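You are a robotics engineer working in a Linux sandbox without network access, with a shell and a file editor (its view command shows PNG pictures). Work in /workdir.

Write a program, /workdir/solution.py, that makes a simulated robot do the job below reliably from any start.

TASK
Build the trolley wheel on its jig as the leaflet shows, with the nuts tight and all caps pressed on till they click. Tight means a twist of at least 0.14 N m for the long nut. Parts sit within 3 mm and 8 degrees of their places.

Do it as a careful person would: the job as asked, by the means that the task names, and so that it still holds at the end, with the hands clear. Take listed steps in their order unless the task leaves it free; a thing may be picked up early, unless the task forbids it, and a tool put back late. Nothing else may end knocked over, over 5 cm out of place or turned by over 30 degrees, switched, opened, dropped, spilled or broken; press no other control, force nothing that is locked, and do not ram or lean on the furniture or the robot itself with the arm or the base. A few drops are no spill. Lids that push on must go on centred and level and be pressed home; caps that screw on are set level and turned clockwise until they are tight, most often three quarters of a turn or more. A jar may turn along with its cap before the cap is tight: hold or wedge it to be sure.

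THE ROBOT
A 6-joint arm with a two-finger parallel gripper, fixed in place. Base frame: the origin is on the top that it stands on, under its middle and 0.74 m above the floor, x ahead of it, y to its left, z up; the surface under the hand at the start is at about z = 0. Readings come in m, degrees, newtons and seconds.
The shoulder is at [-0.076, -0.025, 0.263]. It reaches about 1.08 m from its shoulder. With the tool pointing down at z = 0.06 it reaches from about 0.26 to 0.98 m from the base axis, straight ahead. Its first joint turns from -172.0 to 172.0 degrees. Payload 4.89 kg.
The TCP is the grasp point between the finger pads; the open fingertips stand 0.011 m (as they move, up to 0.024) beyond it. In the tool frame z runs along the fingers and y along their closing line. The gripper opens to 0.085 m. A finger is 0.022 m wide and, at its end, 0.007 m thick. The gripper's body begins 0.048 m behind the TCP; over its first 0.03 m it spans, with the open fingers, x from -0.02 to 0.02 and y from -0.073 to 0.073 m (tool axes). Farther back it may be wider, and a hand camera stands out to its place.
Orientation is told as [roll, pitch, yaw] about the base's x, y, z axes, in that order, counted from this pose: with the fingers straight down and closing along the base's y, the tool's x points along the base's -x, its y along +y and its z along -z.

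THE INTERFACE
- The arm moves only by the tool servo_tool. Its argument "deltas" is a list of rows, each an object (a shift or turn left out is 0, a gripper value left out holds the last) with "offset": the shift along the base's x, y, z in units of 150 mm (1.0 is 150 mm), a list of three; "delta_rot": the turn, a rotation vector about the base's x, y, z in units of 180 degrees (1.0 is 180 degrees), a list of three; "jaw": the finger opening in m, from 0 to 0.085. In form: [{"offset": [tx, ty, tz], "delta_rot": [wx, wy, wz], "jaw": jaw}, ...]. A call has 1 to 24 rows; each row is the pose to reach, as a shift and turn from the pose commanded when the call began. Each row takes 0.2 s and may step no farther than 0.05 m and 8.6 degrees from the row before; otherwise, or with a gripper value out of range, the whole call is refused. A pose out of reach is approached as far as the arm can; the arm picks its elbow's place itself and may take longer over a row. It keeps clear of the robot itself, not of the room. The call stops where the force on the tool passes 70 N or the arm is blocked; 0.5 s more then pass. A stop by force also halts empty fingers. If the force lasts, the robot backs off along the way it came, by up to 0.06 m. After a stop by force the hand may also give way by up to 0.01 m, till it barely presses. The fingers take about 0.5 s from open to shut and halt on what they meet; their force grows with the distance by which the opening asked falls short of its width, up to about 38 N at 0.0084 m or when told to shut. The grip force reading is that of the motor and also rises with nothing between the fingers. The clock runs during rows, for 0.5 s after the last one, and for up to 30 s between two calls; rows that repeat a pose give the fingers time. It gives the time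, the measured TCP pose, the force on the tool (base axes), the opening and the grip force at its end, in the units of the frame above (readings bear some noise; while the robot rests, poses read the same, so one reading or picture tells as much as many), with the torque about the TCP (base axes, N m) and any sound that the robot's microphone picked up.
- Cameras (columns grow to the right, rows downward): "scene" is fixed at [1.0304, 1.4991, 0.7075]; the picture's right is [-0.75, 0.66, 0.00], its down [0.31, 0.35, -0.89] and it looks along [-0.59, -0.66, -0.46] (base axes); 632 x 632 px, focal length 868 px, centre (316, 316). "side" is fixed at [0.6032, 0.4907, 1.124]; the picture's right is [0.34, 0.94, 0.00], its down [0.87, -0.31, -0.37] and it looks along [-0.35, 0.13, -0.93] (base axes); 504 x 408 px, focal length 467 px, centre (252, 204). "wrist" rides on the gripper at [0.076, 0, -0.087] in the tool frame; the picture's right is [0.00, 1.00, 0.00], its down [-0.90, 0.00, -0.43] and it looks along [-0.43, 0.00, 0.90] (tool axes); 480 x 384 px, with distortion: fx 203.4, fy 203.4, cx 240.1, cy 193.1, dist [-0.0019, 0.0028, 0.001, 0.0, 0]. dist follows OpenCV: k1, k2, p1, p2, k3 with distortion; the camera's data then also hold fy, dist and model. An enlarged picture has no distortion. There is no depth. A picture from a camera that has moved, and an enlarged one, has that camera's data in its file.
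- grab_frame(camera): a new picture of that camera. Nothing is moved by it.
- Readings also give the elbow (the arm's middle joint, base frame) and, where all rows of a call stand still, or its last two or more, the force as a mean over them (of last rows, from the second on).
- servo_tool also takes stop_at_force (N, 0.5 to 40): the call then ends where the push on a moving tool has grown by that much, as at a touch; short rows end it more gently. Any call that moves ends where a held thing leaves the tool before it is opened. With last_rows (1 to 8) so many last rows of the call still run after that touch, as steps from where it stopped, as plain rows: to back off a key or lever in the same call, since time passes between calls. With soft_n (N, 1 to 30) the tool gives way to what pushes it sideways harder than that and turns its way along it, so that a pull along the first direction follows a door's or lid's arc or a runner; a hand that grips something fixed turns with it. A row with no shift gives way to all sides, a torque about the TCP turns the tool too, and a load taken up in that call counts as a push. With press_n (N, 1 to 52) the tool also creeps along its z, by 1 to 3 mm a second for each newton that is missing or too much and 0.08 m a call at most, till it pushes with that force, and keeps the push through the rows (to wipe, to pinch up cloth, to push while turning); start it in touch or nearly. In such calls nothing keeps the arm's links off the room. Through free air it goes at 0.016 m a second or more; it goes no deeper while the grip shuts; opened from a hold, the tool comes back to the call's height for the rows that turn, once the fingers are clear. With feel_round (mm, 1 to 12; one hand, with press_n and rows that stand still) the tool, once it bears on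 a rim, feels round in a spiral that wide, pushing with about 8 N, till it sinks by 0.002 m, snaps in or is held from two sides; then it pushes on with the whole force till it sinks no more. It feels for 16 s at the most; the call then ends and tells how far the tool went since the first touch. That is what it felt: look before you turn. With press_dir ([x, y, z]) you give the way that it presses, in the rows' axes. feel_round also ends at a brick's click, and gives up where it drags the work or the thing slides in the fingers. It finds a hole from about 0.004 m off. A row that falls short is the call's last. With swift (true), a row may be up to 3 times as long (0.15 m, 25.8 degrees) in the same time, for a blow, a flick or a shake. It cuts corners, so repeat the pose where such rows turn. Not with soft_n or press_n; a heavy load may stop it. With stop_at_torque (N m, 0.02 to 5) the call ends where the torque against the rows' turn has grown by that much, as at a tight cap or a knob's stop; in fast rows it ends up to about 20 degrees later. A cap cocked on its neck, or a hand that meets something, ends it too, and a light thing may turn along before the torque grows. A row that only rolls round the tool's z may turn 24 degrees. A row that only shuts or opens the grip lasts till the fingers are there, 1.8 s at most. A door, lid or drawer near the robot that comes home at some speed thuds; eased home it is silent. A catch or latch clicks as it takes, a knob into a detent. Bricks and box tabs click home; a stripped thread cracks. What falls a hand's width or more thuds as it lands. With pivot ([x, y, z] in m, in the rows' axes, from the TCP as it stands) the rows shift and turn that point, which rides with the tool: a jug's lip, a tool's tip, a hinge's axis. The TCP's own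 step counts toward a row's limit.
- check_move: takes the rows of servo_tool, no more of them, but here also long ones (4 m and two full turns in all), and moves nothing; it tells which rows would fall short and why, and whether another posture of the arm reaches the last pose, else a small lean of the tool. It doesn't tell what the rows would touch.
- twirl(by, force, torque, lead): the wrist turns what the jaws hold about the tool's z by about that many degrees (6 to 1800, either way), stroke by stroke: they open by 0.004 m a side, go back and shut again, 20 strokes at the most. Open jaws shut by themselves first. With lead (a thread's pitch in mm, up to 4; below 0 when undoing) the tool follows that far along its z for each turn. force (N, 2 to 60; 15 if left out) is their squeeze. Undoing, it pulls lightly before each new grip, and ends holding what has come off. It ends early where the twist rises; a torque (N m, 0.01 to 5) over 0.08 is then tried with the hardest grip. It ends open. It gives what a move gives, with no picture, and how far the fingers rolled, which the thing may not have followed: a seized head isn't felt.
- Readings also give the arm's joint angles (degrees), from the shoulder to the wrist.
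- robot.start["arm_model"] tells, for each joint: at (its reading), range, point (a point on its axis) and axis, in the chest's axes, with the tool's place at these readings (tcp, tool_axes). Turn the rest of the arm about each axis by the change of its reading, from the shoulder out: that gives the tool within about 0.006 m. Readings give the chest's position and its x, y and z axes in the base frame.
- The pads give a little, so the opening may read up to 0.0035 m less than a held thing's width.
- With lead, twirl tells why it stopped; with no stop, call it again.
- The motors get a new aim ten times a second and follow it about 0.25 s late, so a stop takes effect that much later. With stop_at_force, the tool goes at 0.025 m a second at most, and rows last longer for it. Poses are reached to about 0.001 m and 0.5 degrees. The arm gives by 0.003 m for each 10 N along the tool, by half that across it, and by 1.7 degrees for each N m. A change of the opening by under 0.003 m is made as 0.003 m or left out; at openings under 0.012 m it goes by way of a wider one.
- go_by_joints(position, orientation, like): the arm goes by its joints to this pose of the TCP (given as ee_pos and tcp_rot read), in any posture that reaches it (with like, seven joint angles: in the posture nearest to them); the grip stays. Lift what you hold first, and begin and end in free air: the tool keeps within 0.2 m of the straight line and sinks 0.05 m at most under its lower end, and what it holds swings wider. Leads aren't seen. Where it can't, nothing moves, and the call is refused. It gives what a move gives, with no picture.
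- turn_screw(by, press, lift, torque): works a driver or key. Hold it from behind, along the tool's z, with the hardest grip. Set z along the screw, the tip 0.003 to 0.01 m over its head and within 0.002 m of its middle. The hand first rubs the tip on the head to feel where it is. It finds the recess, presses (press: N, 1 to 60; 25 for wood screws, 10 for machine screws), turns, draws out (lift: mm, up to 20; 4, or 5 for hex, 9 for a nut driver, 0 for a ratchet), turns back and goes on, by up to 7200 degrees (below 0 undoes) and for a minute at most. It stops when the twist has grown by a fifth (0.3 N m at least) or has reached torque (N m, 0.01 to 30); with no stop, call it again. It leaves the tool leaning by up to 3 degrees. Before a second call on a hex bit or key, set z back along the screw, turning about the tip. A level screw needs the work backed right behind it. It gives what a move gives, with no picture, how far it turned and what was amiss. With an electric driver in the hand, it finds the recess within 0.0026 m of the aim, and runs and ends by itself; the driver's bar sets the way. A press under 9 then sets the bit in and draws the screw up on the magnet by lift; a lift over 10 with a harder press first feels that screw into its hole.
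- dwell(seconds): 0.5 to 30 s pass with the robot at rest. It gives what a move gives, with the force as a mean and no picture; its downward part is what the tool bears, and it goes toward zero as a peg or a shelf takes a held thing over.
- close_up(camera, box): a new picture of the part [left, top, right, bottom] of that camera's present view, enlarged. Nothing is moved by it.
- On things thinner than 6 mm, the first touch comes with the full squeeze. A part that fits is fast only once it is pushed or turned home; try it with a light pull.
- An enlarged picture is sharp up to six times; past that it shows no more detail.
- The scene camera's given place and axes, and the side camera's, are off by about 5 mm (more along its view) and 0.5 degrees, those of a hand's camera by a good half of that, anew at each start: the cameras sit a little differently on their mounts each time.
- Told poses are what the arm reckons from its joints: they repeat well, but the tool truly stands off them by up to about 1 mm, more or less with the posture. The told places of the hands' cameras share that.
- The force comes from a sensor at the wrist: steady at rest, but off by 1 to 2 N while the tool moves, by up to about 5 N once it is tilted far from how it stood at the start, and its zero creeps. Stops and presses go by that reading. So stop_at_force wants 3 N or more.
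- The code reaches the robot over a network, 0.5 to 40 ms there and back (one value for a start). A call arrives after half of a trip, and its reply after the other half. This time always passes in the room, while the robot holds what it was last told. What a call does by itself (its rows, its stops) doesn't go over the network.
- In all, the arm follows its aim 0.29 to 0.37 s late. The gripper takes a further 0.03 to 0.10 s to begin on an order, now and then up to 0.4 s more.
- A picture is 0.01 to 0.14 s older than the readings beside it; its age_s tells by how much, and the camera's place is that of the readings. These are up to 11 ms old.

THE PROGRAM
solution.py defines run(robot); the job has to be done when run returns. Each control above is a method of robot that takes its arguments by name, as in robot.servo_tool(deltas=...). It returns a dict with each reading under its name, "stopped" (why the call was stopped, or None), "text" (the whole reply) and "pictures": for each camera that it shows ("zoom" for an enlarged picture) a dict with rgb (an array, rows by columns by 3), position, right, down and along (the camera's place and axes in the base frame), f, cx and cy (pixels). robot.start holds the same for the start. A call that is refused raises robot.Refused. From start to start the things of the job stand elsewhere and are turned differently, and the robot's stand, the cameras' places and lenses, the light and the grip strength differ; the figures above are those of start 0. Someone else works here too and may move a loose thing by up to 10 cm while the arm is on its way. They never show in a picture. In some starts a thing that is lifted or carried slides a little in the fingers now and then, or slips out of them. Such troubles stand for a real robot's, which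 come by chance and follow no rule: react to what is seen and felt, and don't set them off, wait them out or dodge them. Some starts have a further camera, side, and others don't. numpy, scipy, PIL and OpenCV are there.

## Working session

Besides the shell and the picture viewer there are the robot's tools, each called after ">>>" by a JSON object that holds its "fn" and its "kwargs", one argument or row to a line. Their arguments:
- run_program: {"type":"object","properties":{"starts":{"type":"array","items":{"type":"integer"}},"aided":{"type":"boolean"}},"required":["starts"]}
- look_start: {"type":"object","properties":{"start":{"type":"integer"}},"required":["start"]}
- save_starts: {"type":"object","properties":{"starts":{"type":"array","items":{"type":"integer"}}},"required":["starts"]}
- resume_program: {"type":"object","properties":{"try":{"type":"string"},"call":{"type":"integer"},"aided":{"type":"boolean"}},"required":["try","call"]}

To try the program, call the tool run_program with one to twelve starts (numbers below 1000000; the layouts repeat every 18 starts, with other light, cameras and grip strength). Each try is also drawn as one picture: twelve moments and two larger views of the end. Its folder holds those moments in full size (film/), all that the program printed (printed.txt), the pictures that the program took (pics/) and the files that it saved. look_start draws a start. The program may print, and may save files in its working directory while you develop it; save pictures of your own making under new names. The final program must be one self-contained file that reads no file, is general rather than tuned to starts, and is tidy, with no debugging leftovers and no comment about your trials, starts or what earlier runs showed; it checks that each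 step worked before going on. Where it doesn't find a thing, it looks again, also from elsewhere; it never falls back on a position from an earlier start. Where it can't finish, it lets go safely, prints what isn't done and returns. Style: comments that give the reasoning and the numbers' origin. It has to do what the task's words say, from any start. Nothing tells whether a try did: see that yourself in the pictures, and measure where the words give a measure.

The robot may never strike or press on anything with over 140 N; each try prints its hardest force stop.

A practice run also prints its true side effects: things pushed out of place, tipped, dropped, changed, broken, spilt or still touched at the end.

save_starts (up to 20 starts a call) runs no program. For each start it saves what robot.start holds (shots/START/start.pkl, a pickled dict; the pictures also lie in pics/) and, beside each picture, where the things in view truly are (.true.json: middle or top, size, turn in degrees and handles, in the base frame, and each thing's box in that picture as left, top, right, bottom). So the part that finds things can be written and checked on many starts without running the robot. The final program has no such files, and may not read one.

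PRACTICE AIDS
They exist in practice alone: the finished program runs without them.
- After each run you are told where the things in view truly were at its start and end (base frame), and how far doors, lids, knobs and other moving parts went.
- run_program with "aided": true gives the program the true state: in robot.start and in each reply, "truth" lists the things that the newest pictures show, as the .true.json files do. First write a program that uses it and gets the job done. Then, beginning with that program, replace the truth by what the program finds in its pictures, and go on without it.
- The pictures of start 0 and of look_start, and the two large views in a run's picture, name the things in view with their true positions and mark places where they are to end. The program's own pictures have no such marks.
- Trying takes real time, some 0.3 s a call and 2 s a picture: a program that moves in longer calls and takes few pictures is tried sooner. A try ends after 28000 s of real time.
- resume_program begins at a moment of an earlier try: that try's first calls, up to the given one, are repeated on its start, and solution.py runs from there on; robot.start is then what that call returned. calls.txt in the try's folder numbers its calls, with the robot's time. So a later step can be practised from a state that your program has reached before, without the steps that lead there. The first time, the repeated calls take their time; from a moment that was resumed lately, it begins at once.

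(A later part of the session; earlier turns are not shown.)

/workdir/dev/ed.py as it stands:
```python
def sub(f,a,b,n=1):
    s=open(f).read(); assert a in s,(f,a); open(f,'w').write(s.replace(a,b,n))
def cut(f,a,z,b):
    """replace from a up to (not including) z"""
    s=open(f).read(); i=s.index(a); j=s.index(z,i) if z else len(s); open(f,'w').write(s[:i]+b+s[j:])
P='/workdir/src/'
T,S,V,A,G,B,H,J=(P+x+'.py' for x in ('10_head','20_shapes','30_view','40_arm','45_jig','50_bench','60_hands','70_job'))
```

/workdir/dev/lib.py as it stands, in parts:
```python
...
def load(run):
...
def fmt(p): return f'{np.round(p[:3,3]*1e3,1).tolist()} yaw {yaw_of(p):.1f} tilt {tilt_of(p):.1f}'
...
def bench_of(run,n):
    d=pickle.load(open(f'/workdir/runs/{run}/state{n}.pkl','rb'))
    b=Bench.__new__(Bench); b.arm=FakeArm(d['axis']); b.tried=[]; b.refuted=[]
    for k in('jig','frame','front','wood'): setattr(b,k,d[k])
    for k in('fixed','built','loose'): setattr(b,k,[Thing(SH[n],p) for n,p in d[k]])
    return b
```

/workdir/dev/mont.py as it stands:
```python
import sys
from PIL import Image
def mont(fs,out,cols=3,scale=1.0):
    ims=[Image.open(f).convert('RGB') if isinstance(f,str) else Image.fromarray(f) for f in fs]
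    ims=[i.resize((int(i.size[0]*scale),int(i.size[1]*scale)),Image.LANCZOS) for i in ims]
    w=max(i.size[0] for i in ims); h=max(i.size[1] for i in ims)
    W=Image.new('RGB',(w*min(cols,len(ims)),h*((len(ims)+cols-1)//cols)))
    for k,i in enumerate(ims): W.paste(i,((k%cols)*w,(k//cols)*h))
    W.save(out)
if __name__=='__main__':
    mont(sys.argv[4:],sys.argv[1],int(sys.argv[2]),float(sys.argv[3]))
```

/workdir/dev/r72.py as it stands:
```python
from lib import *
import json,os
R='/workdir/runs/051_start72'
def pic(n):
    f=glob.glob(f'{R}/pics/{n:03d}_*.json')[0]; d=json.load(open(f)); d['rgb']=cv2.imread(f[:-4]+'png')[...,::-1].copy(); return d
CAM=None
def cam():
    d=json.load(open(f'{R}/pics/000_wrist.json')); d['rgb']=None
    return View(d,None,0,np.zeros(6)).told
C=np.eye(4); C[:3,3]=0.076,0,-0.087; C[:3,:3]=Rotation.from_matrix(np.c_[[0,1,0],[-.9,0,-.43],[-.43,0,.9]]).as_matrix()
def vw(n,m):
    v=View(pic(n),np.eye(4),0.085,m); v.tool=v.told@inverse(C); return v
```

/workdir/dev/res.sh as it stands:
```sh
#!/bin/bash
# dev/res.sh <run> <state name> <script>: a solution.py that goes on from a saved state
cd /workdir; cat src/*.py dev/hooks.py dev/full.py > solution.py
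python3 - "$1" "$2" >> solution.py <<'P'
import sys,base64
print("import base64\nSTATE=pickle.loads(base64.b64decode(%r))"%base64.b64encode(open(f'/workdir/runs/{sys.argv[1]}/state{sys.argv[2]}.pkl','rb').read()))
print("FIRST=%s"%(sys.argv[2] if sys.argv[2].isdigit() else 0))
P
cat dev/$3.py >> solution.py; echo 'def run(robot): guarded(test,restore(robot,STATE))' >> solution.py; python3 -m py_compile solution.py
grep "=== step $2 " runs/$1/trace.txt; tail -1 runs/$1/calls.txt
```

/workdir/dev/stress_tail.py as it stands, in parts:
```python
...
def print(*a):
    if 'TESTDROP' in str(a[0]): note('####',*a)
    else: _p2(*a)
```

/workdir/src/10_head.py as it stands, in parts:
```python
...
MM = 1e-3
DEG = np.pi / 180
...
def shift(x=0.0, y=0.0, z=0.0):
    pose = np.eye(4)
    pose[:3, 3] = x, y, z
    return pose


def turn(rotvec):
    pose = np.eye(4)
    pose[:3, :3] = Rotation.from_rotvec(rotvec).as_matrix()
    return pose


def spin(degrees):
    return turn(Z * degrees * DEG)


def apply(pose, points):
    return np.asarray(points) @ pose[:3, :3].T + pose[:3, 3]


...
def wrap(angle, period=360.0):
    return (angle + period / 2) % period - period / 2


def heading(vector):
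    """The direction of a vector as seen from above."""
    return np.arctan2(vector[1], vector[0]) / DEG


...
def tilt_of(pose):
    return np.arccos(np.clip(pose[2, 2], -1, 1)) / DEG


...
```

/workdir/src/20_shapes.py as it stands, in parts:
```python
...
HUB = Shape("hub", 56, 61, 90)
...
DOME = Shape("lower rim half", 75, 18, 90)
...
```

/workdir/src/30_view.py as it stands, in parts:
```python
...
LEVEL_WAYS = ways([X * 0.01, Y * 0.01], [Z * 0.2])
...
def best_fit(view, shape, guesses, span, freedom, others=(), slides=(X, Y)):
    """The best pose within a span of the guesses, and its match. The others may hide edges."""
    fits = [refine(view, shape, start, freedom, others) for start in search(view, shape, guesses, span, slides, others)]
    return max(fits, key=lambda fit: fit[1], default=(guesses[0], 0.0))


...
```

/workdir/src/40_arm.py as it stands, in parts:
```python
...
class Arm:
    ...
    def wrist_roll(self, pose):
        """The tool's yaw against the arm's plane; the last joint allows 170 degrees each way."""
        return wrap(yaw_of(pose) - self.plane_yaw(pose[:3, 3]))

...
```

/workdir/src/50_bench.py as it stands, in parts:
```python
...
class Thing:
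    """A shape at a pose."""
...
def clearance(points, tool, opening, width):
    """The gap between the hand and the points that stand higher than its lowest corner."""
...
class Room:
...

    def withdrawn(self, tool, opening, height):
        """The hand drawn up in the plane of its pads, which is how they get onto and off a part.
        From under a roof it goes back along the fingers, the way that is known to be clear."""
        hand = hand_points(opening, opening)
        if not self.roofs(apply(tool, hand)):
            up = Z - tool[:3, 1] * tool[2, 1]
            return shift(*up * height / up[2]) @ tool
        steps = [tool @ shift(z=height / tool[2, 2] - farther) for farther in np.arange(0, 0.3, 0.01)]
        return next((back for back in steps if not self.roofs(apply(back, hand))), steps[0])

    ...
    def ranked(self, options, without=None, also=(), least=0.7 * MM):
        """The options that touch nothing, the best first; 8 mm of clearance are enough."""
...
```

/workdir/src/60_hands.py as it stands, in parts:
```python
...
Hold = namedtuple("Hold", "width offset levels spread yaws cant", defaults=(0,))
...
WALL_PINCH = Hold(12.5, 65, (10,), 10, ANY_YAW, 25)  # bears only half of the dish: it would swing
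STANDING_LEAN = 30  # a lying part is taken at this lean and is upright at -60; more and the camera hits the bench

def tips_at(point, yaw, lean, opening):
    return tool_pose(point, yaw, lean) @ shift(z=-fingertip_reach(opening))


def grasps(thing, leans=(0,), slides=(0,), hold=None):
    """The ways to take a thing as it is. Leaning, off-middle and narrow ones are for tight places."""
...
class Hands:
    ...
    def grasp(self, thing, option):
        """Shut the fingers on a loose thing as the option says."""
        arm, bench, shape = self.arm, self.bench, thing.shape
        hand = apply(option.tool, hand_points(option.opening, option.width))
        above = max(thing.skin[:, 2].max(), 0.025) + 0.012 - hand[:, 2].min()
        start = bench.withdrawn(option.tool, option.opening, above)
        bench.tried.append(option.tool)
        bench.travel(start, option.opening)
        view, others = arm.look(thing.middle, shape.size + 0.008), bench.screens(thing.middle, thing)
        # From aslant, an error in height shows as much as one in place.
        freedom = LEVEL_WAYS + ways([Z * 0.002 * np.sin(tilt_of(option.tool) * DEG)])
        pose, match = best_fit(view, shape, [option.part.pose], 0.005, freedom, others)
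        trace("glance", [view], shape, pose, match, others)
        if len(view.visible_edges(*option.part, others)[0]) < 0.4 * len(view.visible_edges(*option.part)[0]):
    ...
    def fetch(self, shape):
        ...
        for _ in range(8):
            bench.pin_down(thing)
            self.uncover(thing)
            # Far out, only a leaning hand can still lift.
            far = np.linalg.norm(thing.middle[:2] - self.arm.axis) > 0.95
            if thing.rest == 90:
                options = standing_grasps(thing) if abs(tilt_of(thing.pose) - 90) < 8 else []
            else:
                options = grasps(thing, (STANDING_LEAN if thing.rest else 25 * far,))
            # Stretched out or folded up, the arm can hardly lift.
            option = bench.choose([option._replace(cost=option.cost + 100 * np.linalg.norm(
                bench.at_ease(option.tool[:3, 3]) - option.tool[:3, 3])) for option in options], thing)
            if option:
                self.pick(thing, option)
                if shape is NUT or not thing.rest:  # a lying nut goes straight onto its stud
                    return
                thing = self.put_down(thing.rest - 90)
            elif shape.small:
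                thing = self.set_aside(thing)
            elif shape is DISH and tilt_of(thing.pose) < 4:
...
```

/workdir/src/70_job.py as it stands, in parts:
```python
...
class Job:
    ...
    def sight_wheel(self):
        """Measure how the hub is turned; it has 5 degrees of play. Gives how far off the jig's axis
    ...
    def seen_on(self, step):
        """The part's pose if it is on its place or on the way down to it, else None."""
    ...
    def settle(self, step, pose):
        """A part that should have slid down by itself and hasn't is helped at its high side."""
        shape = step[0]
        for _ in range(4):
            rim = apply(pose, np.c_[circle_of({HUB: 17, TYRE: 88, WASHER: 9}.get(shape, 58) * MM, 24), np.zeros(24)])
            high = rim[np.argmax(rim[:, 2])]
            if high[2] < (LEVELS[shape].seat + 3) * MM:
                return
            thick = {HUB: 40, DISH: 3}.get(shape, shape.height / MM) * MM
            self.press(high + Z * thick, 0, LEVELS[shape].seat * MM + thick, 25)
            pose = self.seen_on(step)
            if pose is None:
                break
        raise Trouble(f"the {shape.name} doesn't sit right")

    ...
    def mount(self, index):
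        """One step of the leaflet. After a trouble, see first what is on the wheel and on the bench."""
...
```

View /workdir/tmp/a.png

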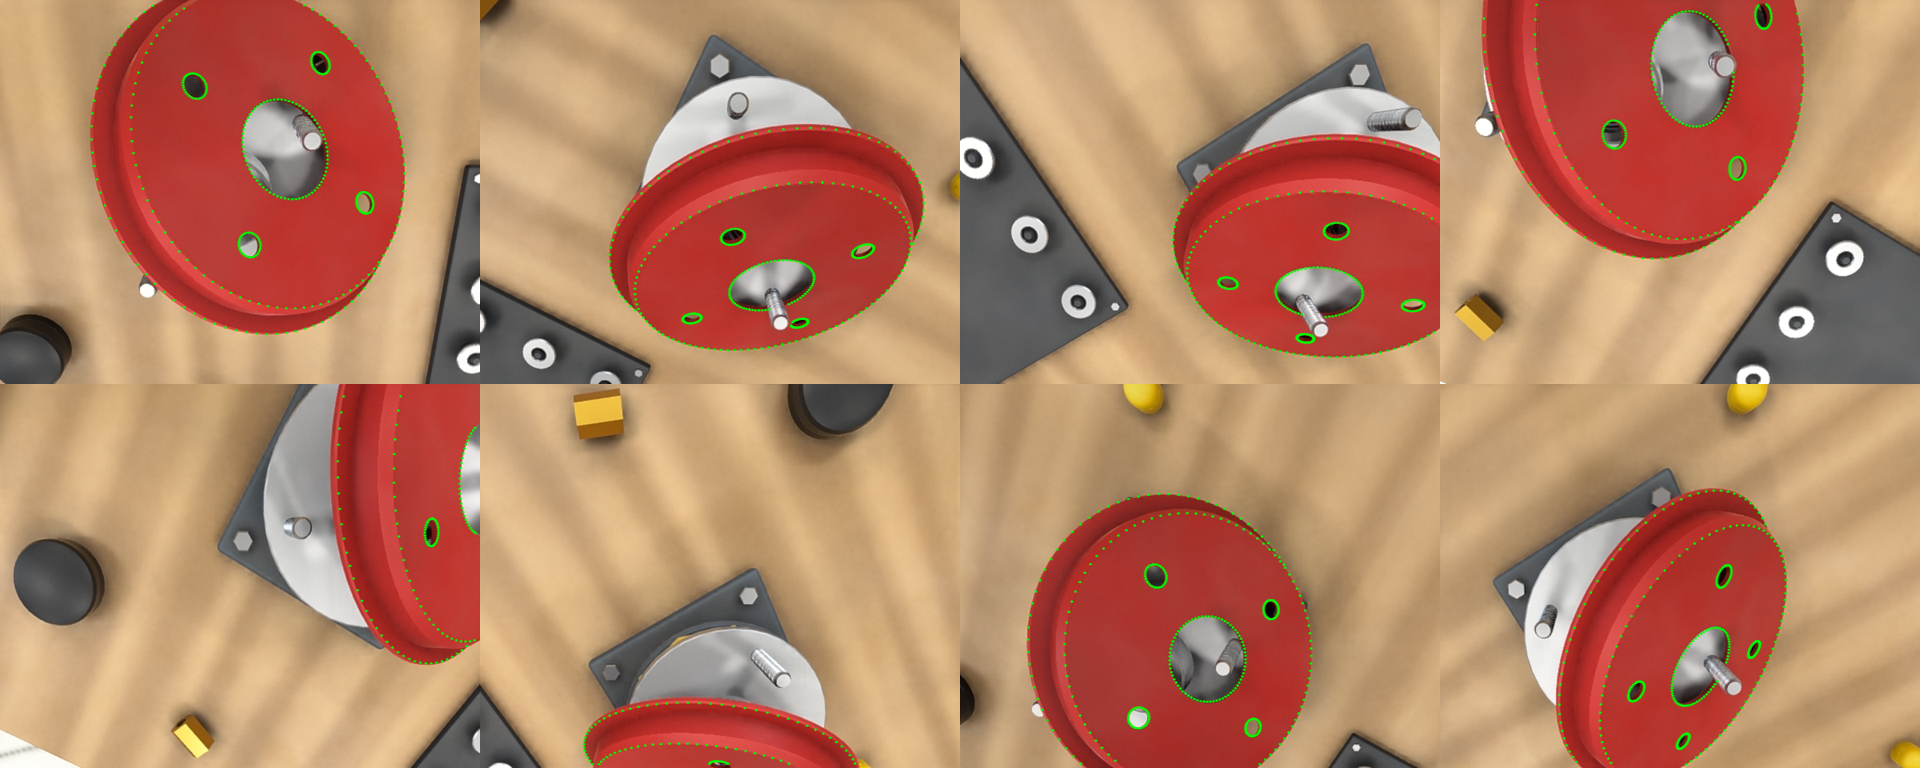

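```bash
cd /workdir/dev; python3 - <<'E'
from r72 import *
b=bench_of('051_start72',4); t=Thing(DOME,pickle.load(open('/workdir/tmp/dome72.pkl','rb'))); b.loose=[t]
down=heading(t.pose[:3,2])
def rep(o):
    return [round(clearance(x.skin,o.tool,o.opening,o.width)*1e3,1) for x in (b.fixed[0],b.fixed[3],*b.built)]
for o in grasps(t):
    if o.opening-o.width>0.008 and abs(b.arm.wrist_roll(o.tool))<90: print(round(wrap(heading(o.tool[:3,3]-t.middle)-down)),round(b.arm.wrist_roll(o.tool)),rep(o))
for leans,slides in (((15,-15),(0,)),((25,-25),(0,)),((0,),(-4,4))):
    L=list(b.ranked(grasps(t,leans,slides),t)); print(leans,slides,len(L),[(round(wrap(heading(o.tool[:3,3]-t.middle)-down)),rep(o)) for o in L[:3]])
for h in (Hold(49.8,42.1,(12,13.5),10,range(0,360,5)),):
    L=list(b.ranked(grasps(t,hold=h),t)); print(h,len(L),[(round(wrap(heading(o.tool[:3,3]-t.middle)-down)),rep(o),o.cost) for o in L[:3]])
E
```

```text
-49 -86 [np.float64(7.4), np.float64(83.0), np.float64(-4.6), np.float64(7.6)]
94 -86 [np.float64(8.3), np.float64(73.0), np.float64(-7.3), np.float64(3.7)]
-38 -73 [np.float64(8.8), np.float64(74.8), np.float64(-5.7), np.float64(9.2)]
107 -71 [np.float64(6.1), np.float64(83.6), np.float64(-7.5), np.float64(3.6)]
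-26 -58 [np.float64(10.1), np.float64(54.8), np.float64(-6.4), np.float64(10.5)]
124 -54 [np.float64(5.5), np.float64(80.6), np.float64(-7.4), np.float64(3.6)]
-12 -41 [np.float64(8.6), np.float64(49.8), np.float64(-7.4), np.float64(11.8)]
149 -36 [np.float64(6.8), np.float64(87.1), np.float64(-7.2), np.float64(3.6)]
1 -22 [np.float64(8.6), np.float64(52.2), np.float64(-7.2), np.float64(12.6)]
-177 -16 [np.float64(7.6), np.float64(101.7), np.float64(-7.4), np.float64(3.6)]
15 -3 [np.float64(7.4), np.float64(52.5), np.float64(-7.4), np.float64(11.8)]
-145 4 [np.float64(6.4), np.float64(111.5), np.float64(-7.3), np.float64(3.6)]
28 14 [np.float64(10.2), np.float64(62.1), np.float64(-7.4), np.float64(10.0)]
-121 21 [np.float64(4.8), np.float64(136.3), np.float64(-6.2), np.float64(3.6)]
40 30 [np.float64(9.9), np.float64(63.4), np.float64(-7.5), np.float64(8.7)]
-105 36 [np.float64(6.5), np.float64(138.9), np.float64(-5.4), np.float64(3.6)]
51 43 [np.float64(7.9), np.float64(52.6), np.float64(-7.2), np.float64(6.9)]
-92 49 [np.float64(9.2), np.float64(112.9), np.float64(-4.6), np.float64(3.6)]
62 56 [np.float64(10.8), np.float64(53.6), np.float64(-7.0), np.float64(5.4)]
-81 61 [np.float64(10.3), np.float64(100.9), np.float64(-3.9), np.float64(4.3)]
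72 69 [np.float64(11.1), np.float64(60.0), np.float64(-6.7), np.float64(5.2)]
-71 72 [np.float64(11.1), np.float64(97.1), np.float64(-3.1), np.float64(5.1)]
83 81 [np.float64(9.8), np.float64(74.8), np.float64(-7.1), np.float64(4.5)]
-60 82 [np.float64(10.8), np.float64(99.8), np.float64(-3.9), np.float64(5.6)]
(15, -15) (0,) 0 []
(25, -25) (0,) 4 [(-60, [np.float64(11.6), np.float64(100.0), np.float64(0.8), np.float64(7.3)]), (-60, [np.float64(11.6), np.float64(131.1), np.float64(0.8), np.float64(7.3)]), (-111, [np.float64(9.8), np.float64(137.8), np.float64(1.0), np.float64(5.8)])]
(0,) (-4, 4) 0 []
Hold(width=49.8, offset=42.1, levels=(12, 13.5), spread=10, yaws=range(0, 360, 5), cant=0) 0 []
```

```bash
cd /workdir/dev; python3 - <<'E'
from r72 import *
b=bench_of('051_start72',4); t=Thing(DOME,pickle.load(open('/workdir/tmp/dome72.pkl','rb'))); b.loose=[t]
down=heading(t.pose[:3,2])
pts=np.vstack([x.skin for x in (b.fixed[0],*b.built)]); pts=pts[pts[:,2]>0.04]
res=[]
for yaw,lean,cant,level in product(range(0,360,10),(-45,-30,-15,0,15,30,45),(-30,-15,0,15,30),(10,12.5)):
    tool=t.pose@spin(yaw)@shift(0,0.0172,0.0165)@turn(-X*cant*DEG)@shift(y=0.0249)@tips_at(np.zeros(3),0,lean,0.0498)@shift(z=(16.5-level)*MM)
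    if tilt_of(tool)<120: continue
    res.append((round(clearance(pts,tool,0.0548,0.0498)*1e3,1),round(wrap(heading(apply(t.pose@spin(yaw),[0,0.04,0])-t.pose[:3,3])-down)),lean,cant,level,round(180-tilt_of(tool))))
for key in product((10,12.5),(0,15,30)):
    for l in (0,15,30,45):
        print(key,l,sorted([tuple(map(float,r)) for r in res if r[4]==key[0] and abs(r[3])==key[1] and abs(r[2])==l],reverse=True)[:2])
E
```

```text
(10, 0) 0 [(-0.9, -93.0, 0.0, 0.0, 10.0, 40.0), (-1.2, -85.0, 0.0, 0.0, 10.0, 40.0)]
(10, 0) 15 [(-0.6, -93.0, 15.0, 0.0, 10.0, 55.0), (-0.9, -85.0, -15.0, 0.0, 10.0, 25.0)]
(10, 0) 30 [(0.0, -78.0, -30.0, 0.0, 10.0, 14.0), (-0.1, -69.0, -30.0, 0.0, 10.0, 18.0)]
(10, 0) 45 [(1.5, -93.0, -45.0, 0.0, 10.0, 5.0), (1.4, -85.0, -45.0, 0.0, 10.0, 6.0)]
(10, 15) 0 [(2.6, -101.0, 0.0, 15.0, 10.0, 39.0), (2.5, -109.0, 0.0, 15.0, 10.0, 36.0)]
(10, 15) 15 [(2.8, -109.0, 15.0, 15.0, 10.0, 51.0), (2.5, -101.0, 15.0, 15.0, 10.0, 54.0)]
(10, 15) 30 [(2.3, -126.0, 30.0, 15.0, 10.0, 60.0), (1.7, -101.0, -30.0, 15.0, 10.0, 9.0)]
(10, 15) 45 [(2.7, -101.0, -45.0, 15.0, 10.0, 7.0), (2.3, -85.0, -45.0, -15.0, 10.0, 9.0)]
(10, 30) 0 [(2.7, -109.0, 0.0, 30.0, 10.0, 38.0), (2.4, -101.0, 0.0, 30.0, 10.0, 42.0)]
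(10, 30) 15 [(3.5, -117.0, 15.0, 30.0, 10.0, 48.0), (3.3, -109.0, 15.0, 30.0, 10.0, 52.0)]
(10, 30) 30 [(2.6, -126.0, 30.0, 30.0, 10.0, 58.0), (2.3, 128.0, -30.0, 30.0, 10.0, 57.0)]
(10, 30) 45 [(3.4, -101.0, -45.0, 30.0, 10.0, 15.0), (1.6, -85.0, -45.0, 30.0, 10.0, 26.0)]
(12.5, 0) 0 [(-0.9, -93.0, 0.0, 0.0, 12.5, 40.0), (-1.2, -85.0, 0.0, 0.0, 12.5, 40.0)]
(12.5, 0) 15 [(-0.6, -93.0, 15.0, 0.0, 12.5, 55.0), (-0.9, -85.0, -15.0, 0.0, 12.5, 25.0)]
(12.5, 0) 30 [(0.3, -147.0, 30.0, 0.0, 12.5, 59.0), (0.1, -159.0, 30.0, 0.0, 12.5, 55.0)]
(12.5, 0) 45 [(1.7, -93.0, -45.0, 0.0, 12.5, 5.0), (1.6, -85.0, -45.0, 0.0, 12.5, 6.0)]
(12.5, 15) 0 [(2.8, -109.0, 0.0, 15.0, 12.5, 36.0), (2.6, -101.0, 0.0, 15.0, 12.5, 39.0)]
(12.5, 15) 15 [(2.8, -109.0, 15.0, 15.0, 12.5, 51.0), (2.5, -101.0, 15.0, 15.0, 12.5, 54.0)]
(12.5, 15) 30 [(2.3, -126.0, 30.0, 15.0, 12.5, 60.0), (2.2, -101.0, -30.0, 15.0, 12.5, 9.0)]
(12.5, 15) 45 [(2.8, -101.0, -45.0, 15.0, 12.5, 7.0), (2.3, -85.0, -45.0, -15.0, 12.5, 9.0)]
(12.5, 30) 0 [(4.3, -117.0, 0.0, 30.0, 12.5, 33.0), (4.0, -109.0, 0.0, 30.0, 12.5, 38.0)]
(12.5, 30) 15 [(4.9, -117.0, 15.0, 30.0, 12.5, 48.0), (4.8, -126.0, 15.0, 30.0, 12.5, 43.0)]
(12.5, 30) 30 [(4.9, -126.0, 30.0, 30.0, 12.5, 58.0), (3.4, -136.0, 30.0, 30.0, 12.5, 53.0)]
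(12.5, 30) 45 [(3.4, -101.0, -45.0, 30.0, 12.5, 15.0), (2.0, -78.0, -45.0, 30.0, 12.5, 33.0)]
```

```bash
cd /workdir/dev; python3 - <<'E'
from r72 import *
b=bench_of('051_start72',4); m=pickle.load(open(R+'/state4.pkl','rb'))['mount']
t=Thing(DOME,pickle.load(open('/workdir/tmp/dome72.pkl','rb'))); b.loose=[t]
for n in (627,630,634,637,647,651):
    v=vw(n,m)
    for o in ([t],[]):
        p,mm=best_fit(v,HUB,[b.built[0].pose@spin(y) for y in range(-6,7,2)],0.002,LEVEL_WAYS,o); print(n,fmt(p),round(mm,2),end=' | ')
    print()
down=heading(t.pose[:3,2])
def rep(o):
    return [float(round(clearance(x.skin,o.tool,o.opening,o.width)*1e3,1)) for x in (b.fixed[0],b.fixed[3],*b.built)]+[float(round(clearance(t.skin,o.tool,o.opening,o.opening)*1e3,1))]
for h in (Hold(60.5, 44.5, (3.5,), 8, range(0,360,5), 17),):
  for sl in ((0,),(0,-3,3)):
    L=list(b.ranked(grasps(t,slides=sl,hold=h),t)); print(h,len(L))
    for o in L[:6]: print(round(wrap(heading(o.tool[:3,3]-t.middle)-down)),rep(o),o.cost,o.opening-o.width)
E
```

```text
627 [200.1, 499.6, 45.5] yaw 43.1 tilt 0.0 0.67 | 627 [200.1, 499.6, 45.5] yaw 43.1 tilt 0.0 0.24 | 
630 [200.1, 499.6, 45.5] yaw 43.2 tilt 0.0 0.91 | 630 [200.1, 499.6, 45.5] yaw 43.2 tilt 0.0 0.32 | 
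634 [200.3, 499.6, 45.5] yaw 43.2 tilt 0.0 0.85 | 634 [200.4, 499.6, 45.5] yaw 43.0 tilt 0.0 0.34 | 
637 [200.3, 499.7, 45.5] yaw 43.1 tilt 0.0 0.73 | 637 [200.3, 499.7, 45.5] yaw 43.1 tilt 0.0 0.3 | 
647 [200.1, 500.2, 45.5] yaw 43.1 tilt 0.0 0.65 | 647 [200.1, 500.2, 45.5] yaw 43.1 tilt 0.0 0.24 | 
651 [199.8, 499.3, 45.5] yaw 43.0 tilt 0.0 0.86 | 651 [199.8, 499.2, 45.5] yaw 42.9 tilt 0.0 0.34 | 
Hold(width=60.5, offset=44.5, levels=(3.5,), spread=8, yaws=range(0, 360, 5), cant=17) 34
-99 [11.5, 144.0, 3.6, 7.3, 2.0] 9.046110965337746 0.0040000000000000036
-95 [12.1, 136.2, 3.4, 7.7, 2.1] 9.289682275134705 0.0040000000000000036
-99 [11.5, 144.0, 3.6, 7.3, 2.0] 9.046110965337746 0.0040000000000000036
-103 [10.5, 154.5, 3.2, 7.0, 1.6] 8.803481805709591 0.0040000000000000036
-95 [12.1, 136.2, 3.4, 7.7, 2.1] 9.289682275134712 0.0040000000000000036
-108 [9.3, 168.0, 2.8, 6.6, 1.4] 8.563686877505816 0.0040000000000000036
Hold(width=60.5, offset=44.5, levels=(3.5,), spread=8, yaws=range(0, 360, 5), cant=17) 107
-99 [11.5, 144.0, 3.6, 7.3, 2.0] 9.046110965337746 0.0040000000000000036
-95 [12.1, 136.2, 3.4, 7.7, 2.1] 9.289682275134705 0.0040000000000000036
-99 [11.5, 144.0, 3.6, 7.3, 2.0] 9.046110965337746 0.0040000000000000036
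-103 [10.5, 154.5, 3.2, 7.0, 1.6] 8.803481805709591 0.0040000000000000036
-95 [12.1, 136.2, 3.4, 7.7, 2.1] 9.289682275134712 0.0040000000000000036
-108 [9.3, 168.0, 2.8, 6.6, 1.4] 8.563686877505816 0.0040000000000000036
```

```bash
cd /workdir/dev && python3 - <<'E'
from ed import *
sub(H,'''STANDING_LEAN = 30''','''# The dish's hold upside down, for a lower rim half that hangs on a stud: it needs less room in the hole.
FLANGE_HOLD = Hold(60.5, 44.5, (3.5,), 10, range(0, 360, 5), 17)
STANDING_LEAN = 30''')
sub(H,'''                options = grasps(thing, (STANDING_LEAN if thing.rest else 25 * far,))
''','''                options = grasps(thing, (STANDING_LEAN if thing.rest else 25 * far,))
            if shape is DOME:
                options += [option._replace(cost=option.cost + 6) for option in grasps(thing, hold=FLANGE_HOLD)]
''')
sub(B,'''    def withdrawn(self, tool, opening, height):''','''    def withdrawn(self, tool, opening, height, up=Z):''')
sub(B,'''            up = Z - tool[:3, 1] * tool[2, 1]
''','''            up = up - tool[:3, 1] * (tool[:3, 1] @ up)
''')
sub(H,'''start = bench.withdrawn(option.tool, option.opening, above)''','''start = bench.withdrawn(option.tool, option.opening, above, Z if shape.small else thing.pose[:3, 2])''')
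sub(J,'''                    pose = self.seen_on(step)
                if pose is None:
                    if attempt or''','''                    pose = self.seen_on(step)
                    self.sight_wheel()  # what fell on the studs may have turned the hub
                if pose is None:
                    if attempt or''')
E
python3 t.py && cat > upto.py <<'E'
def test(job):
    job.done=FIRST; job.mount(FIRST)
E
cd /workdir; touch runs/051_start72/trace.txt; dev/res.sh 051_start72 4 upto
```

```text
bearing 0.0
hub 0.0
bearing 0.0
spacer 0.0
bearing 0.0
lower rim half 0.0
lower rim half 0.0
washer 0.0
dragged
[293.4, 301.3, 7.1] yaw -15.0 tilt 90.0
dragged
[227.1, 851.2, 7.1] yaw 30.2 tilt 90.0
1467 2511.3 s servo_tool
```

>>> {"fn": "resume_program", "kwargs": {
  "try": "051_start72",
  "call": 538
}}

```text
start 72: the program ran to its end; ended at 1509 s after 475 calls; force stops 0; side effects: none; picture: runs/054_start72/film.png
truly, at the start (base frame, m): 
truly, at the end (base frame, m): studded hub middle [0.2, 0.5, 0.077], turned -91.0 degrees; sealed bearing middle [0.2, 0.5, 0.082], turned -95.0 degrees; sealed bearing middle [0.2, 0.5, 0.056], turned 52.0 degrees; spacer tube middle [0.2, 0.5, 0.069], turned 15.0 degrees; rim half middle [0.198, 0.446, 0.067], turned 89.0 degrees; rim half middle [0.344, 0.919, 0.009], turned 104.0 degrees; solid tyre middle [0.248, 0.187, 0.025], turned 101.0 degrees; flat washer middle [0.367, 0.653, 0.019], turned 90.0 degrees; flat washer middle [0.319, 0.653, 0.019], turned 90.0 degrees; flat washer middle [0.271, 0.653, 0.019], turned 90.0 degrees; flat washer middle [0.223, 0.653, 0.019], turned 90.0 degrees; long nut middle [0.139, 0.781, 0.009], turned -123.0 degrees; stud cap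 middle [0.418, 0.792, 0.009], turned 64.0 degrees; long nut middle [0.049, 0.79, 0.009], turned 130.0 degrees; stud cap middle [0.325, 0.715, 0.017], turned -123.0 degrees; long nut middle [0.366, 0.762, 0.017], turned 103.0 degrees
[0 t0] Trying again: no lower rim half is to be seen.
[56 t996] Trying again: no lower rim half is to be seen.
[110 t1297] Trying again: the lower rim half wouldn't go on.
[135 t1393] Trying again: the lower rim half slipped out of the fingers.
[164 t1497] Trying again: the arm didn't get to [0.196 0.352 0.182]: out of reach.
[164 t1498] Trying again: the arm didn't get to [0.184 0.359 0.231]: out of reach.
[164 t1500] Trying again: the arm didn't get to [0.184 0.358 0.233]: out of reach.
[164 t1502] Trying again: the arm didn't get to [0.184 0.358 0.233]: out of reach.
[164 t1504] Trying again: the arm didn't get to [0.184 0.358 0.233]: out of reach.
[164 t1506] Trying again: the arm didn't get to [0.184 0.358 0.233]: out of reach.
[164 t1508] Trying again: the arm didn't get to [0.184 0.358 0.233]: out of reach.
[164 t1509] Trying again: the arm didn't get to [0.184 0.358 0.233]: out of reach.
[164 t1509] ,i)
                                                                                 ~~~~~~^^^^^^^^
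  File "solution.py", line 1908, in mount
    raise Trouble(f"the {shape.name} couldn't be mounted")
<run_path>.Trouble: the lower rim half couldn't be mounted
```

```bash
cd /workdir; grep -v " scan " runs/054_start72/trace.txt | cut -c1-170 | head -120; tail -12 runs/054_start72/moves.txt | cut -c1-260
```

```text
=== step 4 lower rim half clock 0 call 1
#### Trying again: no lower rim half is to be seen.
  [0] on lower rim half [200.5, 498.6, 83.7] yaw 45.3 tilt 0.9 m=0.14  t=2
   on: colour 0.70 depth -8.3 off 1.4
  [2] wheel hub [200.0, 499.9, 45.5] yaw 43.1 tilt 0.0 m=0.23  t=2
  [26] inspect lower rim half [210.1, 527.5, 26.0] yaw 88.1 tilt 7.4 m=0.34  t=33
  [28] inspect lower rim half [191.1, 526.2, 28.6] yaw -15.2 tilt 21.4 m=0.29  t=41
  [30] inspect upper rim half [193.8, 526.4, 0.0] yaw 80.8 tilt 0.0 m=0.28  t=50
  [32] inspect lower rim half [195.2, 514.8, 5.9] yaw -133.0 tilt 21.6 m=0.31  t=58
  [34] inspect lower rim half [168.6, 489.9, -2.6] yaw -116.7 tilt 9.9 m=0.21  t=67
  [36] inspect lower rim half [168.8, 537.3, 47.0] yaw 68.5 tilt 49.0 m=0.28  t=74
  [44] inspect lower rim half [191.8, 521.8, 8.2] yaw -143.1 tilt 37.8 m=0.31  t=87
  [46] inspect lower rim half [234.0, 463.6, 59.4] yaw 21.8 tilt 62.1 m=0.15  t=94
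  [48] inspect lower rim half [181.1, 509.6, 35.6] yaw -44.8 tilt 28.8 m=0.22  t=103
  [50] inspect lower rim half [197.4, 539.3, 23.1] yaw -93.5 tilt 28.1 m=0.36  t=111
  [52] inspect upper rim half [343.0, 918.9, 0.0] yaw 72.4 tilt 0.0 m=0.65  t=118
  [54] inspect lower rim half [156.7, 560.7, 56.9] yaw 22.2 tilt 58.4 m=0.15  t=125
#### Trying again: no lower rim half is to be seen.
  [56] on lower rim half [199.3, 500.8, 72.9] yaw 45.5 tilt 1.8 m=0.16  t=127
   on: colour 0.79 depth 6.1 off 1.1
  [58] wheel hub [200.0, 499.8, 45.5] yaw 43.2 tilt 0.0 m=0.25  t=127
  [82] inspect lower rim half [211.6, 525.7, 33.5] yaw 8.0 tilt 10.9 m=0.30  t=157
  [84] inspect lower rim half [190.1, 526.4, 30.5] yaw -23.6 tilt 23.6 m=0.32  t=165
  [86] inspect lower rim half [201.4, 516.1, 59.6] yaw -167.0 tilt 38.8 m=0.27  t=174
  [88] inspect lower rim half [196.7, 523.3, -5.9] yaw -141.3 tilt 35.6 m=0.32  t=182
  [90] inspect lower rim half [184.9, 516.2, 70.3] yaw -116.5 tilt 40.2 m=0.79  t=191
  [92] inspect lower rim half [185.2, 516.0, 70.0] yaw -115.9 tilt 40.3 m=0.83  t=195
  [94] glance lower rim half [185.6, 515.8, 70.4] yaw -116.0 tilt 40.3 m=0.89  t=196
   down [-0.1 -0.2 -0.7] cost 15.062167046303582
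  [95] held lower rim half [185.9, 515.8, 97.4] yaw -116.5 tilt 40.1 m=0.86  t=196
   held d [-0.4 -0.3  0.2] rot [-0.4 -0.2  0.3] w 59.6
  [96] held lower rim half [200.0, 499.5, 113.4] yaw -135.0 tilt 0.3 m=0.83  t=196
   held d [ 0.6 -0.1 -0.1] rot [-0.   0.   0.1] w 59.6
   insert lower rim half short 9.9 err [0. 0. 0.] [-0.2  0.1  9.9] [ 1.2 -1.1 -2.7]
  [97] held lower rim half [200.0, 499.1, 112.7] yaw -134.7 tilt 0.1 m=0.82  t=196
   held d [-0.1 -0.2 -0.3] rot [-0.1 -0.1  0.1] w 59.6
   insert lower rim half short 9.7 err [0. 0. 0.] [0.  0.5 9.7] [ 1.1 -0.8 -2.1]
  [98] held lower rim half [199.8, 499.3, 112.6] yaw -134.6 tilt 0.1 m=0.81  t=196
   held d [-0.2  0.2 -0.1] rot [ 0.  -0.1 -0.1] w 59.6
   insert lower rim half short 10.0 err [0. 0. 0.] [ 0.2 -0.3 10. ] [ 1.7 -0.8 -2.3]
  [99] held lower rim half [200.3, 500.3, 112.5] yaw -135.0 tilt 0.4 m=0.83  t=196
   held d [0.2 0.2 0.1] rot [-0.   0.  -0.1] w 59.6
   insert lower rim half short 10.7 err [0. 0. 0.] [-0.1  0.3 10.7] [ 1.1 -1.2 -3.2]
  [100] held lower rim half [199.6, 501.6, 112.7] yaw -135.3 tilt 0.4 m=0.83  t=196
   held d [-0.1  0.1 -0.2] rot [-0.1 -0.4  0.2] w 59.6
   insert lower rim half short 10.7 err [0. 0. 0.] [-0.3 -0.2 10.7] [ 1.2 -1.  -3. ]
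  [101] held lower rim half [198.6, 500.2, 113.4] yaw -135.0 tilt 0.8 m=0.82  t=196
   held d [-0.1  0.1 -0.2] rot [-0.2 -0.5  0. ] w 59.6
   insert lower rim half short 10.0 err [0. 0. 0.] [-0.  -0.2 10. ] [ 1.4 -1.3 -2.6]
  [102] held lower rim half [199.8, 499.0, 112.9] yaw -135.0 tilt 0.3 m=0.86  t=196
   held d [-0.3 -0.4  0. ] rot [-0.1 -0.2 -0.1] w 59.6
   insert lower rim half short 9.3 err [0. 0. 0.] [ 0.  -0.3  9.3] [ 0.4 -0.7 -2.7]
  [103] held lower rim half [202.1, 499.7, 112.6] yaw -134.9 tilt 0.4 m=0.87  t=196
   held d [-0.  -0.  -0.3] rot [ 0.   0.2 -0. ] w 59.6
   insert lower rim half short 9.9 err [0. 0. 0.] [-0.2 -0.4  9.9] [ 1.  -0.7 -2.6]
  [104] held lower rim half [201.7, 501.9, 113.1] yaw -135.0 tilt 0.2 m=0.85  t=196
   held d [0.2 0.2 0.2] rot [-0.1 -0.1  0. ] w 59.6
   insert lower rim half short 9.5 err [0. 0. 0.] [-0.6 -0.1  9.5] [ 1.2 -0.6 -2.3]
  [105] held lower rim half [200.2, 501.8, 113.1] yaw -135.1 tilt 0.3 m=0.85  t=196
   held d [-0.2 -0.   0.1] rot [-0.  -0.2  0.1] w 59.6
   insert lower rim half short 9.5 err [0. 0. 0.] [-0.8  0.2  9.4] [ 2.  -1.1 -2.4]
  [106] held lower rim half [198.9, 501.6, 113.4] yaw -135.1 tilt 0.2 m=0.85  t=196
   held d [ 0.1  0.2 -0.6] rot [ 0.  -0.3 -0. ] w 59.6
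   insert lower rim half short 9.9 err [0. 0. 0.] [-0.   0.3  9.9] [ 1.  -1.1 -2.5]
  [107] held lower rim half [198.3, 500.0, 112.7] yaw -135.1 tilt 0.2 m=0.85  t=196
   held d [-0.3 -0.5  0.3] rot [-0.1 -0.2  0.1] w 59.6
   insert lower rim half short 9.3 err [0. 0. 0.] [-0.2 -0.5  9.3] [ 0.7 -1.7 -2.3]
  [108] held lower rim half [198.2, 499.2, 113.2] yaw -135.2 tilt 0.4 m=0.84  t=197
   held d [ 0.2  0.4 -0.1] rot [-0.  -0.3 -0.2] w 59.6
   insert lower rim half short 9.9 err [0. 0. 0.] [-0.2  0.5  9.9] [ 1.2 -1.3 -1.3]
  [109] held lower rim half [200.3, 497.2, 113.7] yaw -134.8 tilt 0.6 m=0.87  t=197
   held d [-0.  -0.4 -0.3] rot [-0.  -0.4  0.2] w 59.6
   insert lower rim half short 9.6 err [0. 0. 0.] [0.1 0.5 9.6] [ 1.4 -1.5 -2.5]
#### Trying again: the lower rim half wouldn't go on.
  [110] held lower rim half [108.3, 918.0, 39.5] yaw -149.7 tilt 0.4 m=0.88  t=197
   held d [-0.2  0.6  0.1] rot [-0.2  0.5  0.1] w 59.6
  [111] on lower rim half [200.9, 500.4, 56.1] yaw 43.6 tilt 1.8 m=0.21  t=198
   on: colour 0.00 depth 8.8 off 1.2
  [113] wheel hub [200.2, 499.9, 45.5] yaw 42.6 tilt 0.0 m=0.99  t=198
  [131] inspect lower rim half [108.8, 919.3, 0.0] yaw 30.4 tilt 0.0 m=0.97  t=214
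  [133] glance lower rim half [109.2, 919.6, -0.0] yaw 30.3 tilt 0.0 m=0.78  t=214
   down [ 0.1 -0.   0.1] cost 2.946290984270921
  [134] held lower rim half [110.0, 919.2, 27.2] yaw 30.1 tilt 0.2 m=0.89  t=214
   held d [0.7 0.1 0.9] rot [-0.  -0.1  0.3] w 49.6
   !! servo_tool stopped in row 8: the held thing left the tool; the commanded pose is now the measured one
#### Trying again: the lower rim half slipped out of the fingers.
  [135] on lower rim half [199.6, 499.3, 60.9] yaw 42.8 tilt 1.5 m=0.15  t=215
   on: colour 0.50 depth 2.8 off 0.6
  [137] wheel hub [199.7, 500.3, 45.5] yaw 43.5 tilt 0.0 m=0.41  t=215
  [160] inspect lower rim half [198.5, 453.0, 60.8] yaw 59.2 tilt 55.6 m=0.88  t=250
  [162] inspect lower rim half [198.4, 453.2, 61.3] yaw 59.3 tilt 55.6 m=0.87  t=254
#### Trying again: the arm didn't get to [0.196 0.352 0.182]: out of reach.
#### Trying again: the arm didn't get to [0.184 0.359 0.231]: out of reach.
#### Trying again: the arm didn't get to [0.184 0.358 0.233]: out of reach.
#### Trying again: the arm didn't get to [0.184 0.358 0.233]: out of reach.
#### Trying again: the arm didn't get to [0.184 0.358 0.233]: out of reach.
#### Trying again: the arm didn't get to [0.184 0.358 0.233]: out of reach.
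#### Trying again: the arm didn't get to [0.184 0.358 0.233]: out of reach.
#### Trying again: the arm didn't get to [0.184 0.358 0.233]: out of reach.
Traceback (most recent call last):
  File "solution.py", line 2055, in guarded
    try: f(*a); print('finished')
         ~^^^^
  File "solution.py", line 2063, in test
    job.done=FIRST; job.mount(FIRST)
                    ~~~~~~~~~^^^^^^^
  File "solution.py", line 2049, in _m
    note(f'=== step {i} {STEPS[i][0].name} clock {_T[0]:.0f} call {_CALLS[0]}'); _mount(self,i)
                                                                                 ~~~~~~^^^^^^^^
  File "solution.py", line 1908, in mount
    raise Trouble(f"the {shape.name} couldn't be mounted")
<run_path>.Trouble: the lower rim half couldn't be mounted

#### ,i)
                                                                                 ~~~~~~^^^^^^^^
  File "solution.py", line 1908, in mount
    raise Trouble(f"the {shape.name} couldn't be mounted")
<run_path>.Trouble: the lower rim half couldn't be mounted

[164] 1499.6 #464 servo n=1 [] jaw=0.0714 p=[184.5, 388.8, 197.6] r=[-41.8, 0.0, 179.1] F=[2.1, -2.5, -3.5] M=[0.57, 0.27, 0.22] w=0.0711 
[164] 1500.4 #465 servo n=4 [] jaw=None p=[184.5, 388.8, 197.7] r=[-41.8, 0.0, 179.1] F=[2.2, -2.4, -3.7] M=[0.58, 0.28, 0.24] w=0.0711 
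[164] 1501.4 #466 servo n=1 [] jaw=0.0761 p=[184.5, 388.8, 197.6] r=[-41.8, 0.0, 179.1] F=[2.5, -2.4, -3.7] M=[0.57, 0.31, 0.26] w=0.0764 
[164] 1502.3 #467 servo n=4 [] jaw=None p=[184.5, 388.8, 197.7] r=[-41.8, 0.0, 179.1] F=[2.3, -2.2, -3.4] M=[0.53, 0.29, 0.24] w=0.0764 
[164] 1503.3 #468 servo n=1 [] jaw=0.0814 p=[184.5, 388.8, 197.6] r=[-41.8, 0.0, 179.1] F=[2.2, -2.3, -3.5] M=[0.55, 0.29, 0.24] w=0.0812 
[164] 1504.1 #469 servo n=4 [] jaw=None p=[184.5, 388.8, 197.6] r=[-41.8, 0.0, 179.1] F=[2.2, -2.3, -3.5] M=[0.55, 0.28, 0.24] w=0.0812 
[164] 1505.1 #470 servo n=1 [] jaw=0.085 p=[184.5, 388.8, 197.6] r=[-41.8, 0.0, 179.1] F=[2.1, -2.3, -3.7] M=[0.56, 0.26, 0.22] w=0.0851 
[164] 1506.0 #471 servo n=4 [] jaw=None p=[184.5, 388.8, 197.6] r=[-41.8, 0.0, 179.1] F=[2.2, -2.4, -3.7] M=[0.58, 0.28, 0.23] w=0.0851 
[164] 1506.8 #472 servo n=1 [] jaw=0.085 p=[184.5, 388.8, 197.6] r=[-41.8, 0.0, 179.1] F=[2.4, -2.4, -3.4] M=[0.55, 0.3, 0.25] w=0.0851 
[164] 1507.6 #473 servo n=4 [] jaw=None p=[184.5, 388.8, 197.6] r=[-41.8, 0.0, 179.1] F=[2.3, -2.4, -3.5] M=[0.58, 0.29, 0.24] w=0.0851 
[164] 1508.4 #474 servo n=1 [] jaw=0.085 p=[184.5, 388.8, 197.6] r=[-41.8, 0.0, 179.1] F=[2.4, -2.5, -3.5] M=[0.57, 0.31, 0.26] w=0.0851 
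[164] 1509.3 #475 servo n=4 [] jaw=None p=[184.5, 388.8, 197.6] r=[-41.8, 0.0, 179.1] F=[2.4, -2.3, -3.6] M=[0.56, 0.31, 0.26] w=0.0851 
```

```bash
cd /workdir; grep -E "^\[(134|135|164)\]" runs/054_start72/moves.txt | head -22 | cut -c1-300; python3 dev/mont.py tmp/a.png 4 1 runs/054_start72/v{134,135,136,137,160,161,162,163}.jpg; awk '$1>=395 && $1<=535{printf "%s:%s:%s ",$1,$2,substr($4,1,2)}' runs/051_start72/calls.txt
```

```text
[134] 1376.0 #390 servo n=1 [] jaw=None p=[99.2, 879.1, 58.2] r=[0.1, 0.1, 165.5] F=[0.5, -1.5, -1.8] M=[0.22, 0.09, 0.01] w=0.0605 
[134] 1377.2 #391 servo n=3 [] jaw=None p=[98.0, 879.3, 57.9] r=[0.1, 0.1, 165.5] F=[0.0, -1.2, -1.1] M=[0.18, 0.0, 0.0] w=0.0605 
[134] 1378.4 #392 servo n=3 [] jaw=None p=[99.1, 878.4, 57.8] r=[0.1, 0.1, 165.5] F=[0.9, -1.6, -1.8] M=[0.25, 0.13, 0.01] w=0.0605 
[134] 1379.7 #393 servo n=3 [] jaw=None p=[98.2, 879.2, 57.8] r=[-0.1, -0.3, 165.0] F=[0.4, -1.2, -1.1] M=[0.2, 0.07, 0.01] w=0.0605 
[134] 1380.9 #394 servo n=3 [] jaw=None p=[98.3, 878.3, 58.2] r=[-0.3, 0.4, 165.5] F=[0.7, -1.4, -0.7] M=[0.22, 0.12, 0.03] w=0.0605 
[134] 1382.7 #395 servo n=6 ['stop_at_force'] jaw=None p=[98.7, 878.8, 31.1] r=[0.1, 0.1, 165.0] F=[0.9, -1.4, -0.3] M=[0.2, 0.16, 0.03] w=0.0605 
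[134] 1383.7 #396 servo n=1 [] jaw=0.040299999999999996 p=[98.8, 878.6, 31.3] r=[-0.1, -0.3, 164.9] F=[0.8, -3.0, 0.5] M=[0.17, 0.18, 0.03] w=0.0496 
[134] 1385.3 #397 servo n=5 [] jaw=None p=[99.0, 878.5, 59.5] r=[0.0, -0.3, 165.0] F=[0.7, -1.5, -3.5] M=[0.13, 0.14, 0.0] w=0.0496 
[135] 1390.8 #400 servo n=24 [] jaw=None p=[176.6, 547.2, 152.7] r=[-0.2, -0.5, 174.6] F=[0.5, -0.7, -2.8] M=[0.03, 0.12, 0.01] w=0.0496 
[135] 1392.8 #401 servo n=8 [] jaw=None p=[198.0, 457.9, 149.1] r=[-0.2, -0.2, 177.2] F=[0.6, -3.2, -0.7] M=[0.21, 0.12, 0.01] w=0.04 stopped in row 8: the held thing left the tool; the commande
[135] 1393.8 #402 servo n=1 [] jaw=0.045 p=[198.0, 458.0, 149.0] r=[-0.2, -0.2, 177.2] F=[0.5, -1.3, -1.4] M=[0.19, 0.09, 0.0] w=0.0451 
[135] 1395.0 #403 servo n=3 [] jaw=None p=[197.8, 457.6, 184.0] r=[-0.2, -0.2, 177.2] F=[0.6, -2.0, -1.4] M=[0.31, 0.11, 0.0] w=0.0451 
[135] 1397.6 #405 servo n=9 [] jaw=0.085 p=[149.5, 499.8, 234.1] r=[-0.2, 0.0, -180.0] F=[0.4, -2.3, -1.1] M=[0.33, 0.07, 0.01] w=0.0851 
[135] 1401.2 #408 servo n=15 [] jaw=0.085 p=[147.8, 469.9, 234.4] r=[-0.1, -0.3, 120.0] F=[1.0, -1.5, -1.2] M=[0.22, 0.19, 0.02] w=0.0851 
[164] 1496.9 #461 servo n=23 [] jaw=0.0598 p=[184.5, 390.2, 195.7] r=[-41.8, 0.0, 179.1] F=[2.3, -2.1, -3.4] M=[0.52, 0.28, 0.25] w=0.0605 
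[164] 1497.7 #462 servo n=1 [] jaw=0.0655 p=[184.4, 390.2, 195.7] r=[-41.8, 0.0, 179.1] F=[2.3, -1.9, -3.3] M=[0.5, 0.28, 0.25] w=0.0664 
[164] 1498.5 #463 servo n=4 [] jaw=None p=[184.5, 388.8, 197.7] r=[-41.8, 0.0, 179.1] F=[2.5, -2.2, -3.3] M=[0.53, 0.32, 0.27] w=0.0664 
[164] 1499.6 #464 servo n=1 [] jaw=0.0714 p=[184.5, 388.8, 197.6] r=[-41.8, 0.0, 179.1] F=[2.1, -2.5, -3.5] M=[0.57, 0.27, 0.22] w=0.0711 
[164] 1500.4 #465 servo n=4 [] jaw=None p=[184.5, 388.8, 197.7] r=[-41.8, 0.0, 179.1] F=[2.2, -2.4, -3.7] M=[0.58, 0.28, 0.24] w=0.0711 
[164] 1501.4 #466 servo n=1 [] jaw=0.0761 p=[184.5, 388.8, 197.6] r=[-41.8, 0.0, 179.1] F=[2.5, -2.4, -3.7] M=[0.57, 0.31, 0.26] w=0.0764 
[164] 1502.3 #467 servo n=4 [] jaw=None p=[184.5, 388.8, 197.7] r=[-41.8, 0.0, 179.1] F=[2.3, -2.2, -3.4] M=[0.53, 0.29, 0.24] w=0.0764 
[164] 1503.3 #468 servo n=1 [] jaw=0.0814 p=[184.5, 388.8, 197.6] r=[-41.8, 0.0, 179.1] F=[2.2, -2.3, -3.5] M=[0.55, 0.29, 0.24] w=0.0812 
395:486.6:se 396:487.9:se 397:489.1:se 398:490.7:se 399:491.9:se 400:493.8:se 401:495.0:se 402:496.2:se 403:497.3:se 404:498.1:se 405:498.1:ch 406:500.0:se 407:501.2:se 408:502.4:se 409:503.6:se 410:504.9:se 411:506.5:se 412:507.7:se 413:508.9:se 414:510.8:se 415:512.0:se 416:513.1:se 417:513.9:se 418:513.9:cl 419:514.2:ch 420:519.6:se 421:521.9:se 422:521.9:cl 423:521.9:ch 424:526.3:se 425:526.3:cl 426:526.7:ch 427:530.5:se 428:530.5:cl 429:531.4:se 430:532.6:se 431:533.9:se 432:535.1:se 433:536.3:se 434:538.1:se 435:539.1:se 436:540.8:se 437:540.8:cl 438:540.8:ch 439:545.6:se 440:546.6:se 441:547.9:se 442:548.0:ch 443:551.0:se 444:551.0:cl 445:551.1:ch 446:556.3:se 447:556.3:cl 448:562.5:se 449:562.5:cl 450:562.5:cl 451:563.4:cl 452:564.0:cl 453:564.3:cl 454:564.5:cl 455:564.8:cl 456:565.2:cl 457:567.5:cl 458:570.0:cl 459:570.9:cl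 460:572.0:cl 461:572.9:cl 462:578.8:se 463:578.8:cl 464:578.8:cl 465:579.4:cl 466:580.4:cl 467:582.5:cl 468:588.8:se 469:590.9:se 470:590.9:cl 471:590.9:cl 472:596.7:se 473:599.7:se 474:599.7:cl 475:599.7:cl 476:604.8:se 477:604.8:cl 478:604.8:cl 479:609.5:se 480:609.5:cl 481:609.5:cl 482:610.5:ch 483:615.6:se 484:615.6:cl 485:615.6:ch 486:621.0:se 487:621.9:se 488:621.9:cl 489:629.3:ch 490:632.9:se 491:632.9:cl 492:632.9:ch 493:638.2:se 494:638.2:cl 495:639.2:ch 496:643.8:se 497:643.8:cl 498:644.7:se 499:646.9:se 500:648.0:se 501:649.6:se 502:649.6:cl 503:649.8:ch 504:654.2:se 505:654.2:cl 506:655.0:se 507:657.1:se 508:658.1:se 509:659.3:se 510:659.5:ch 511:663.5:se 512:663.5:cl 513:663.5:ch 514:667.1:se 515:667.1:cl 516:670.5:ch 517:675.0:se 518:675.0:cl 519:675.9:se 520:677.1:se 521:678.3:se 522:679.5:se 523:680.8:se 524:686.2:se 525:689.2:se 526:690.4:se 527:692.0:se 528:692.0:cl 529:692.1:ch 530:694.9:se 531:695.9:se 532:697.3:se 533:697.4:ch 534:700.7:se 535:700.7:cl 
```

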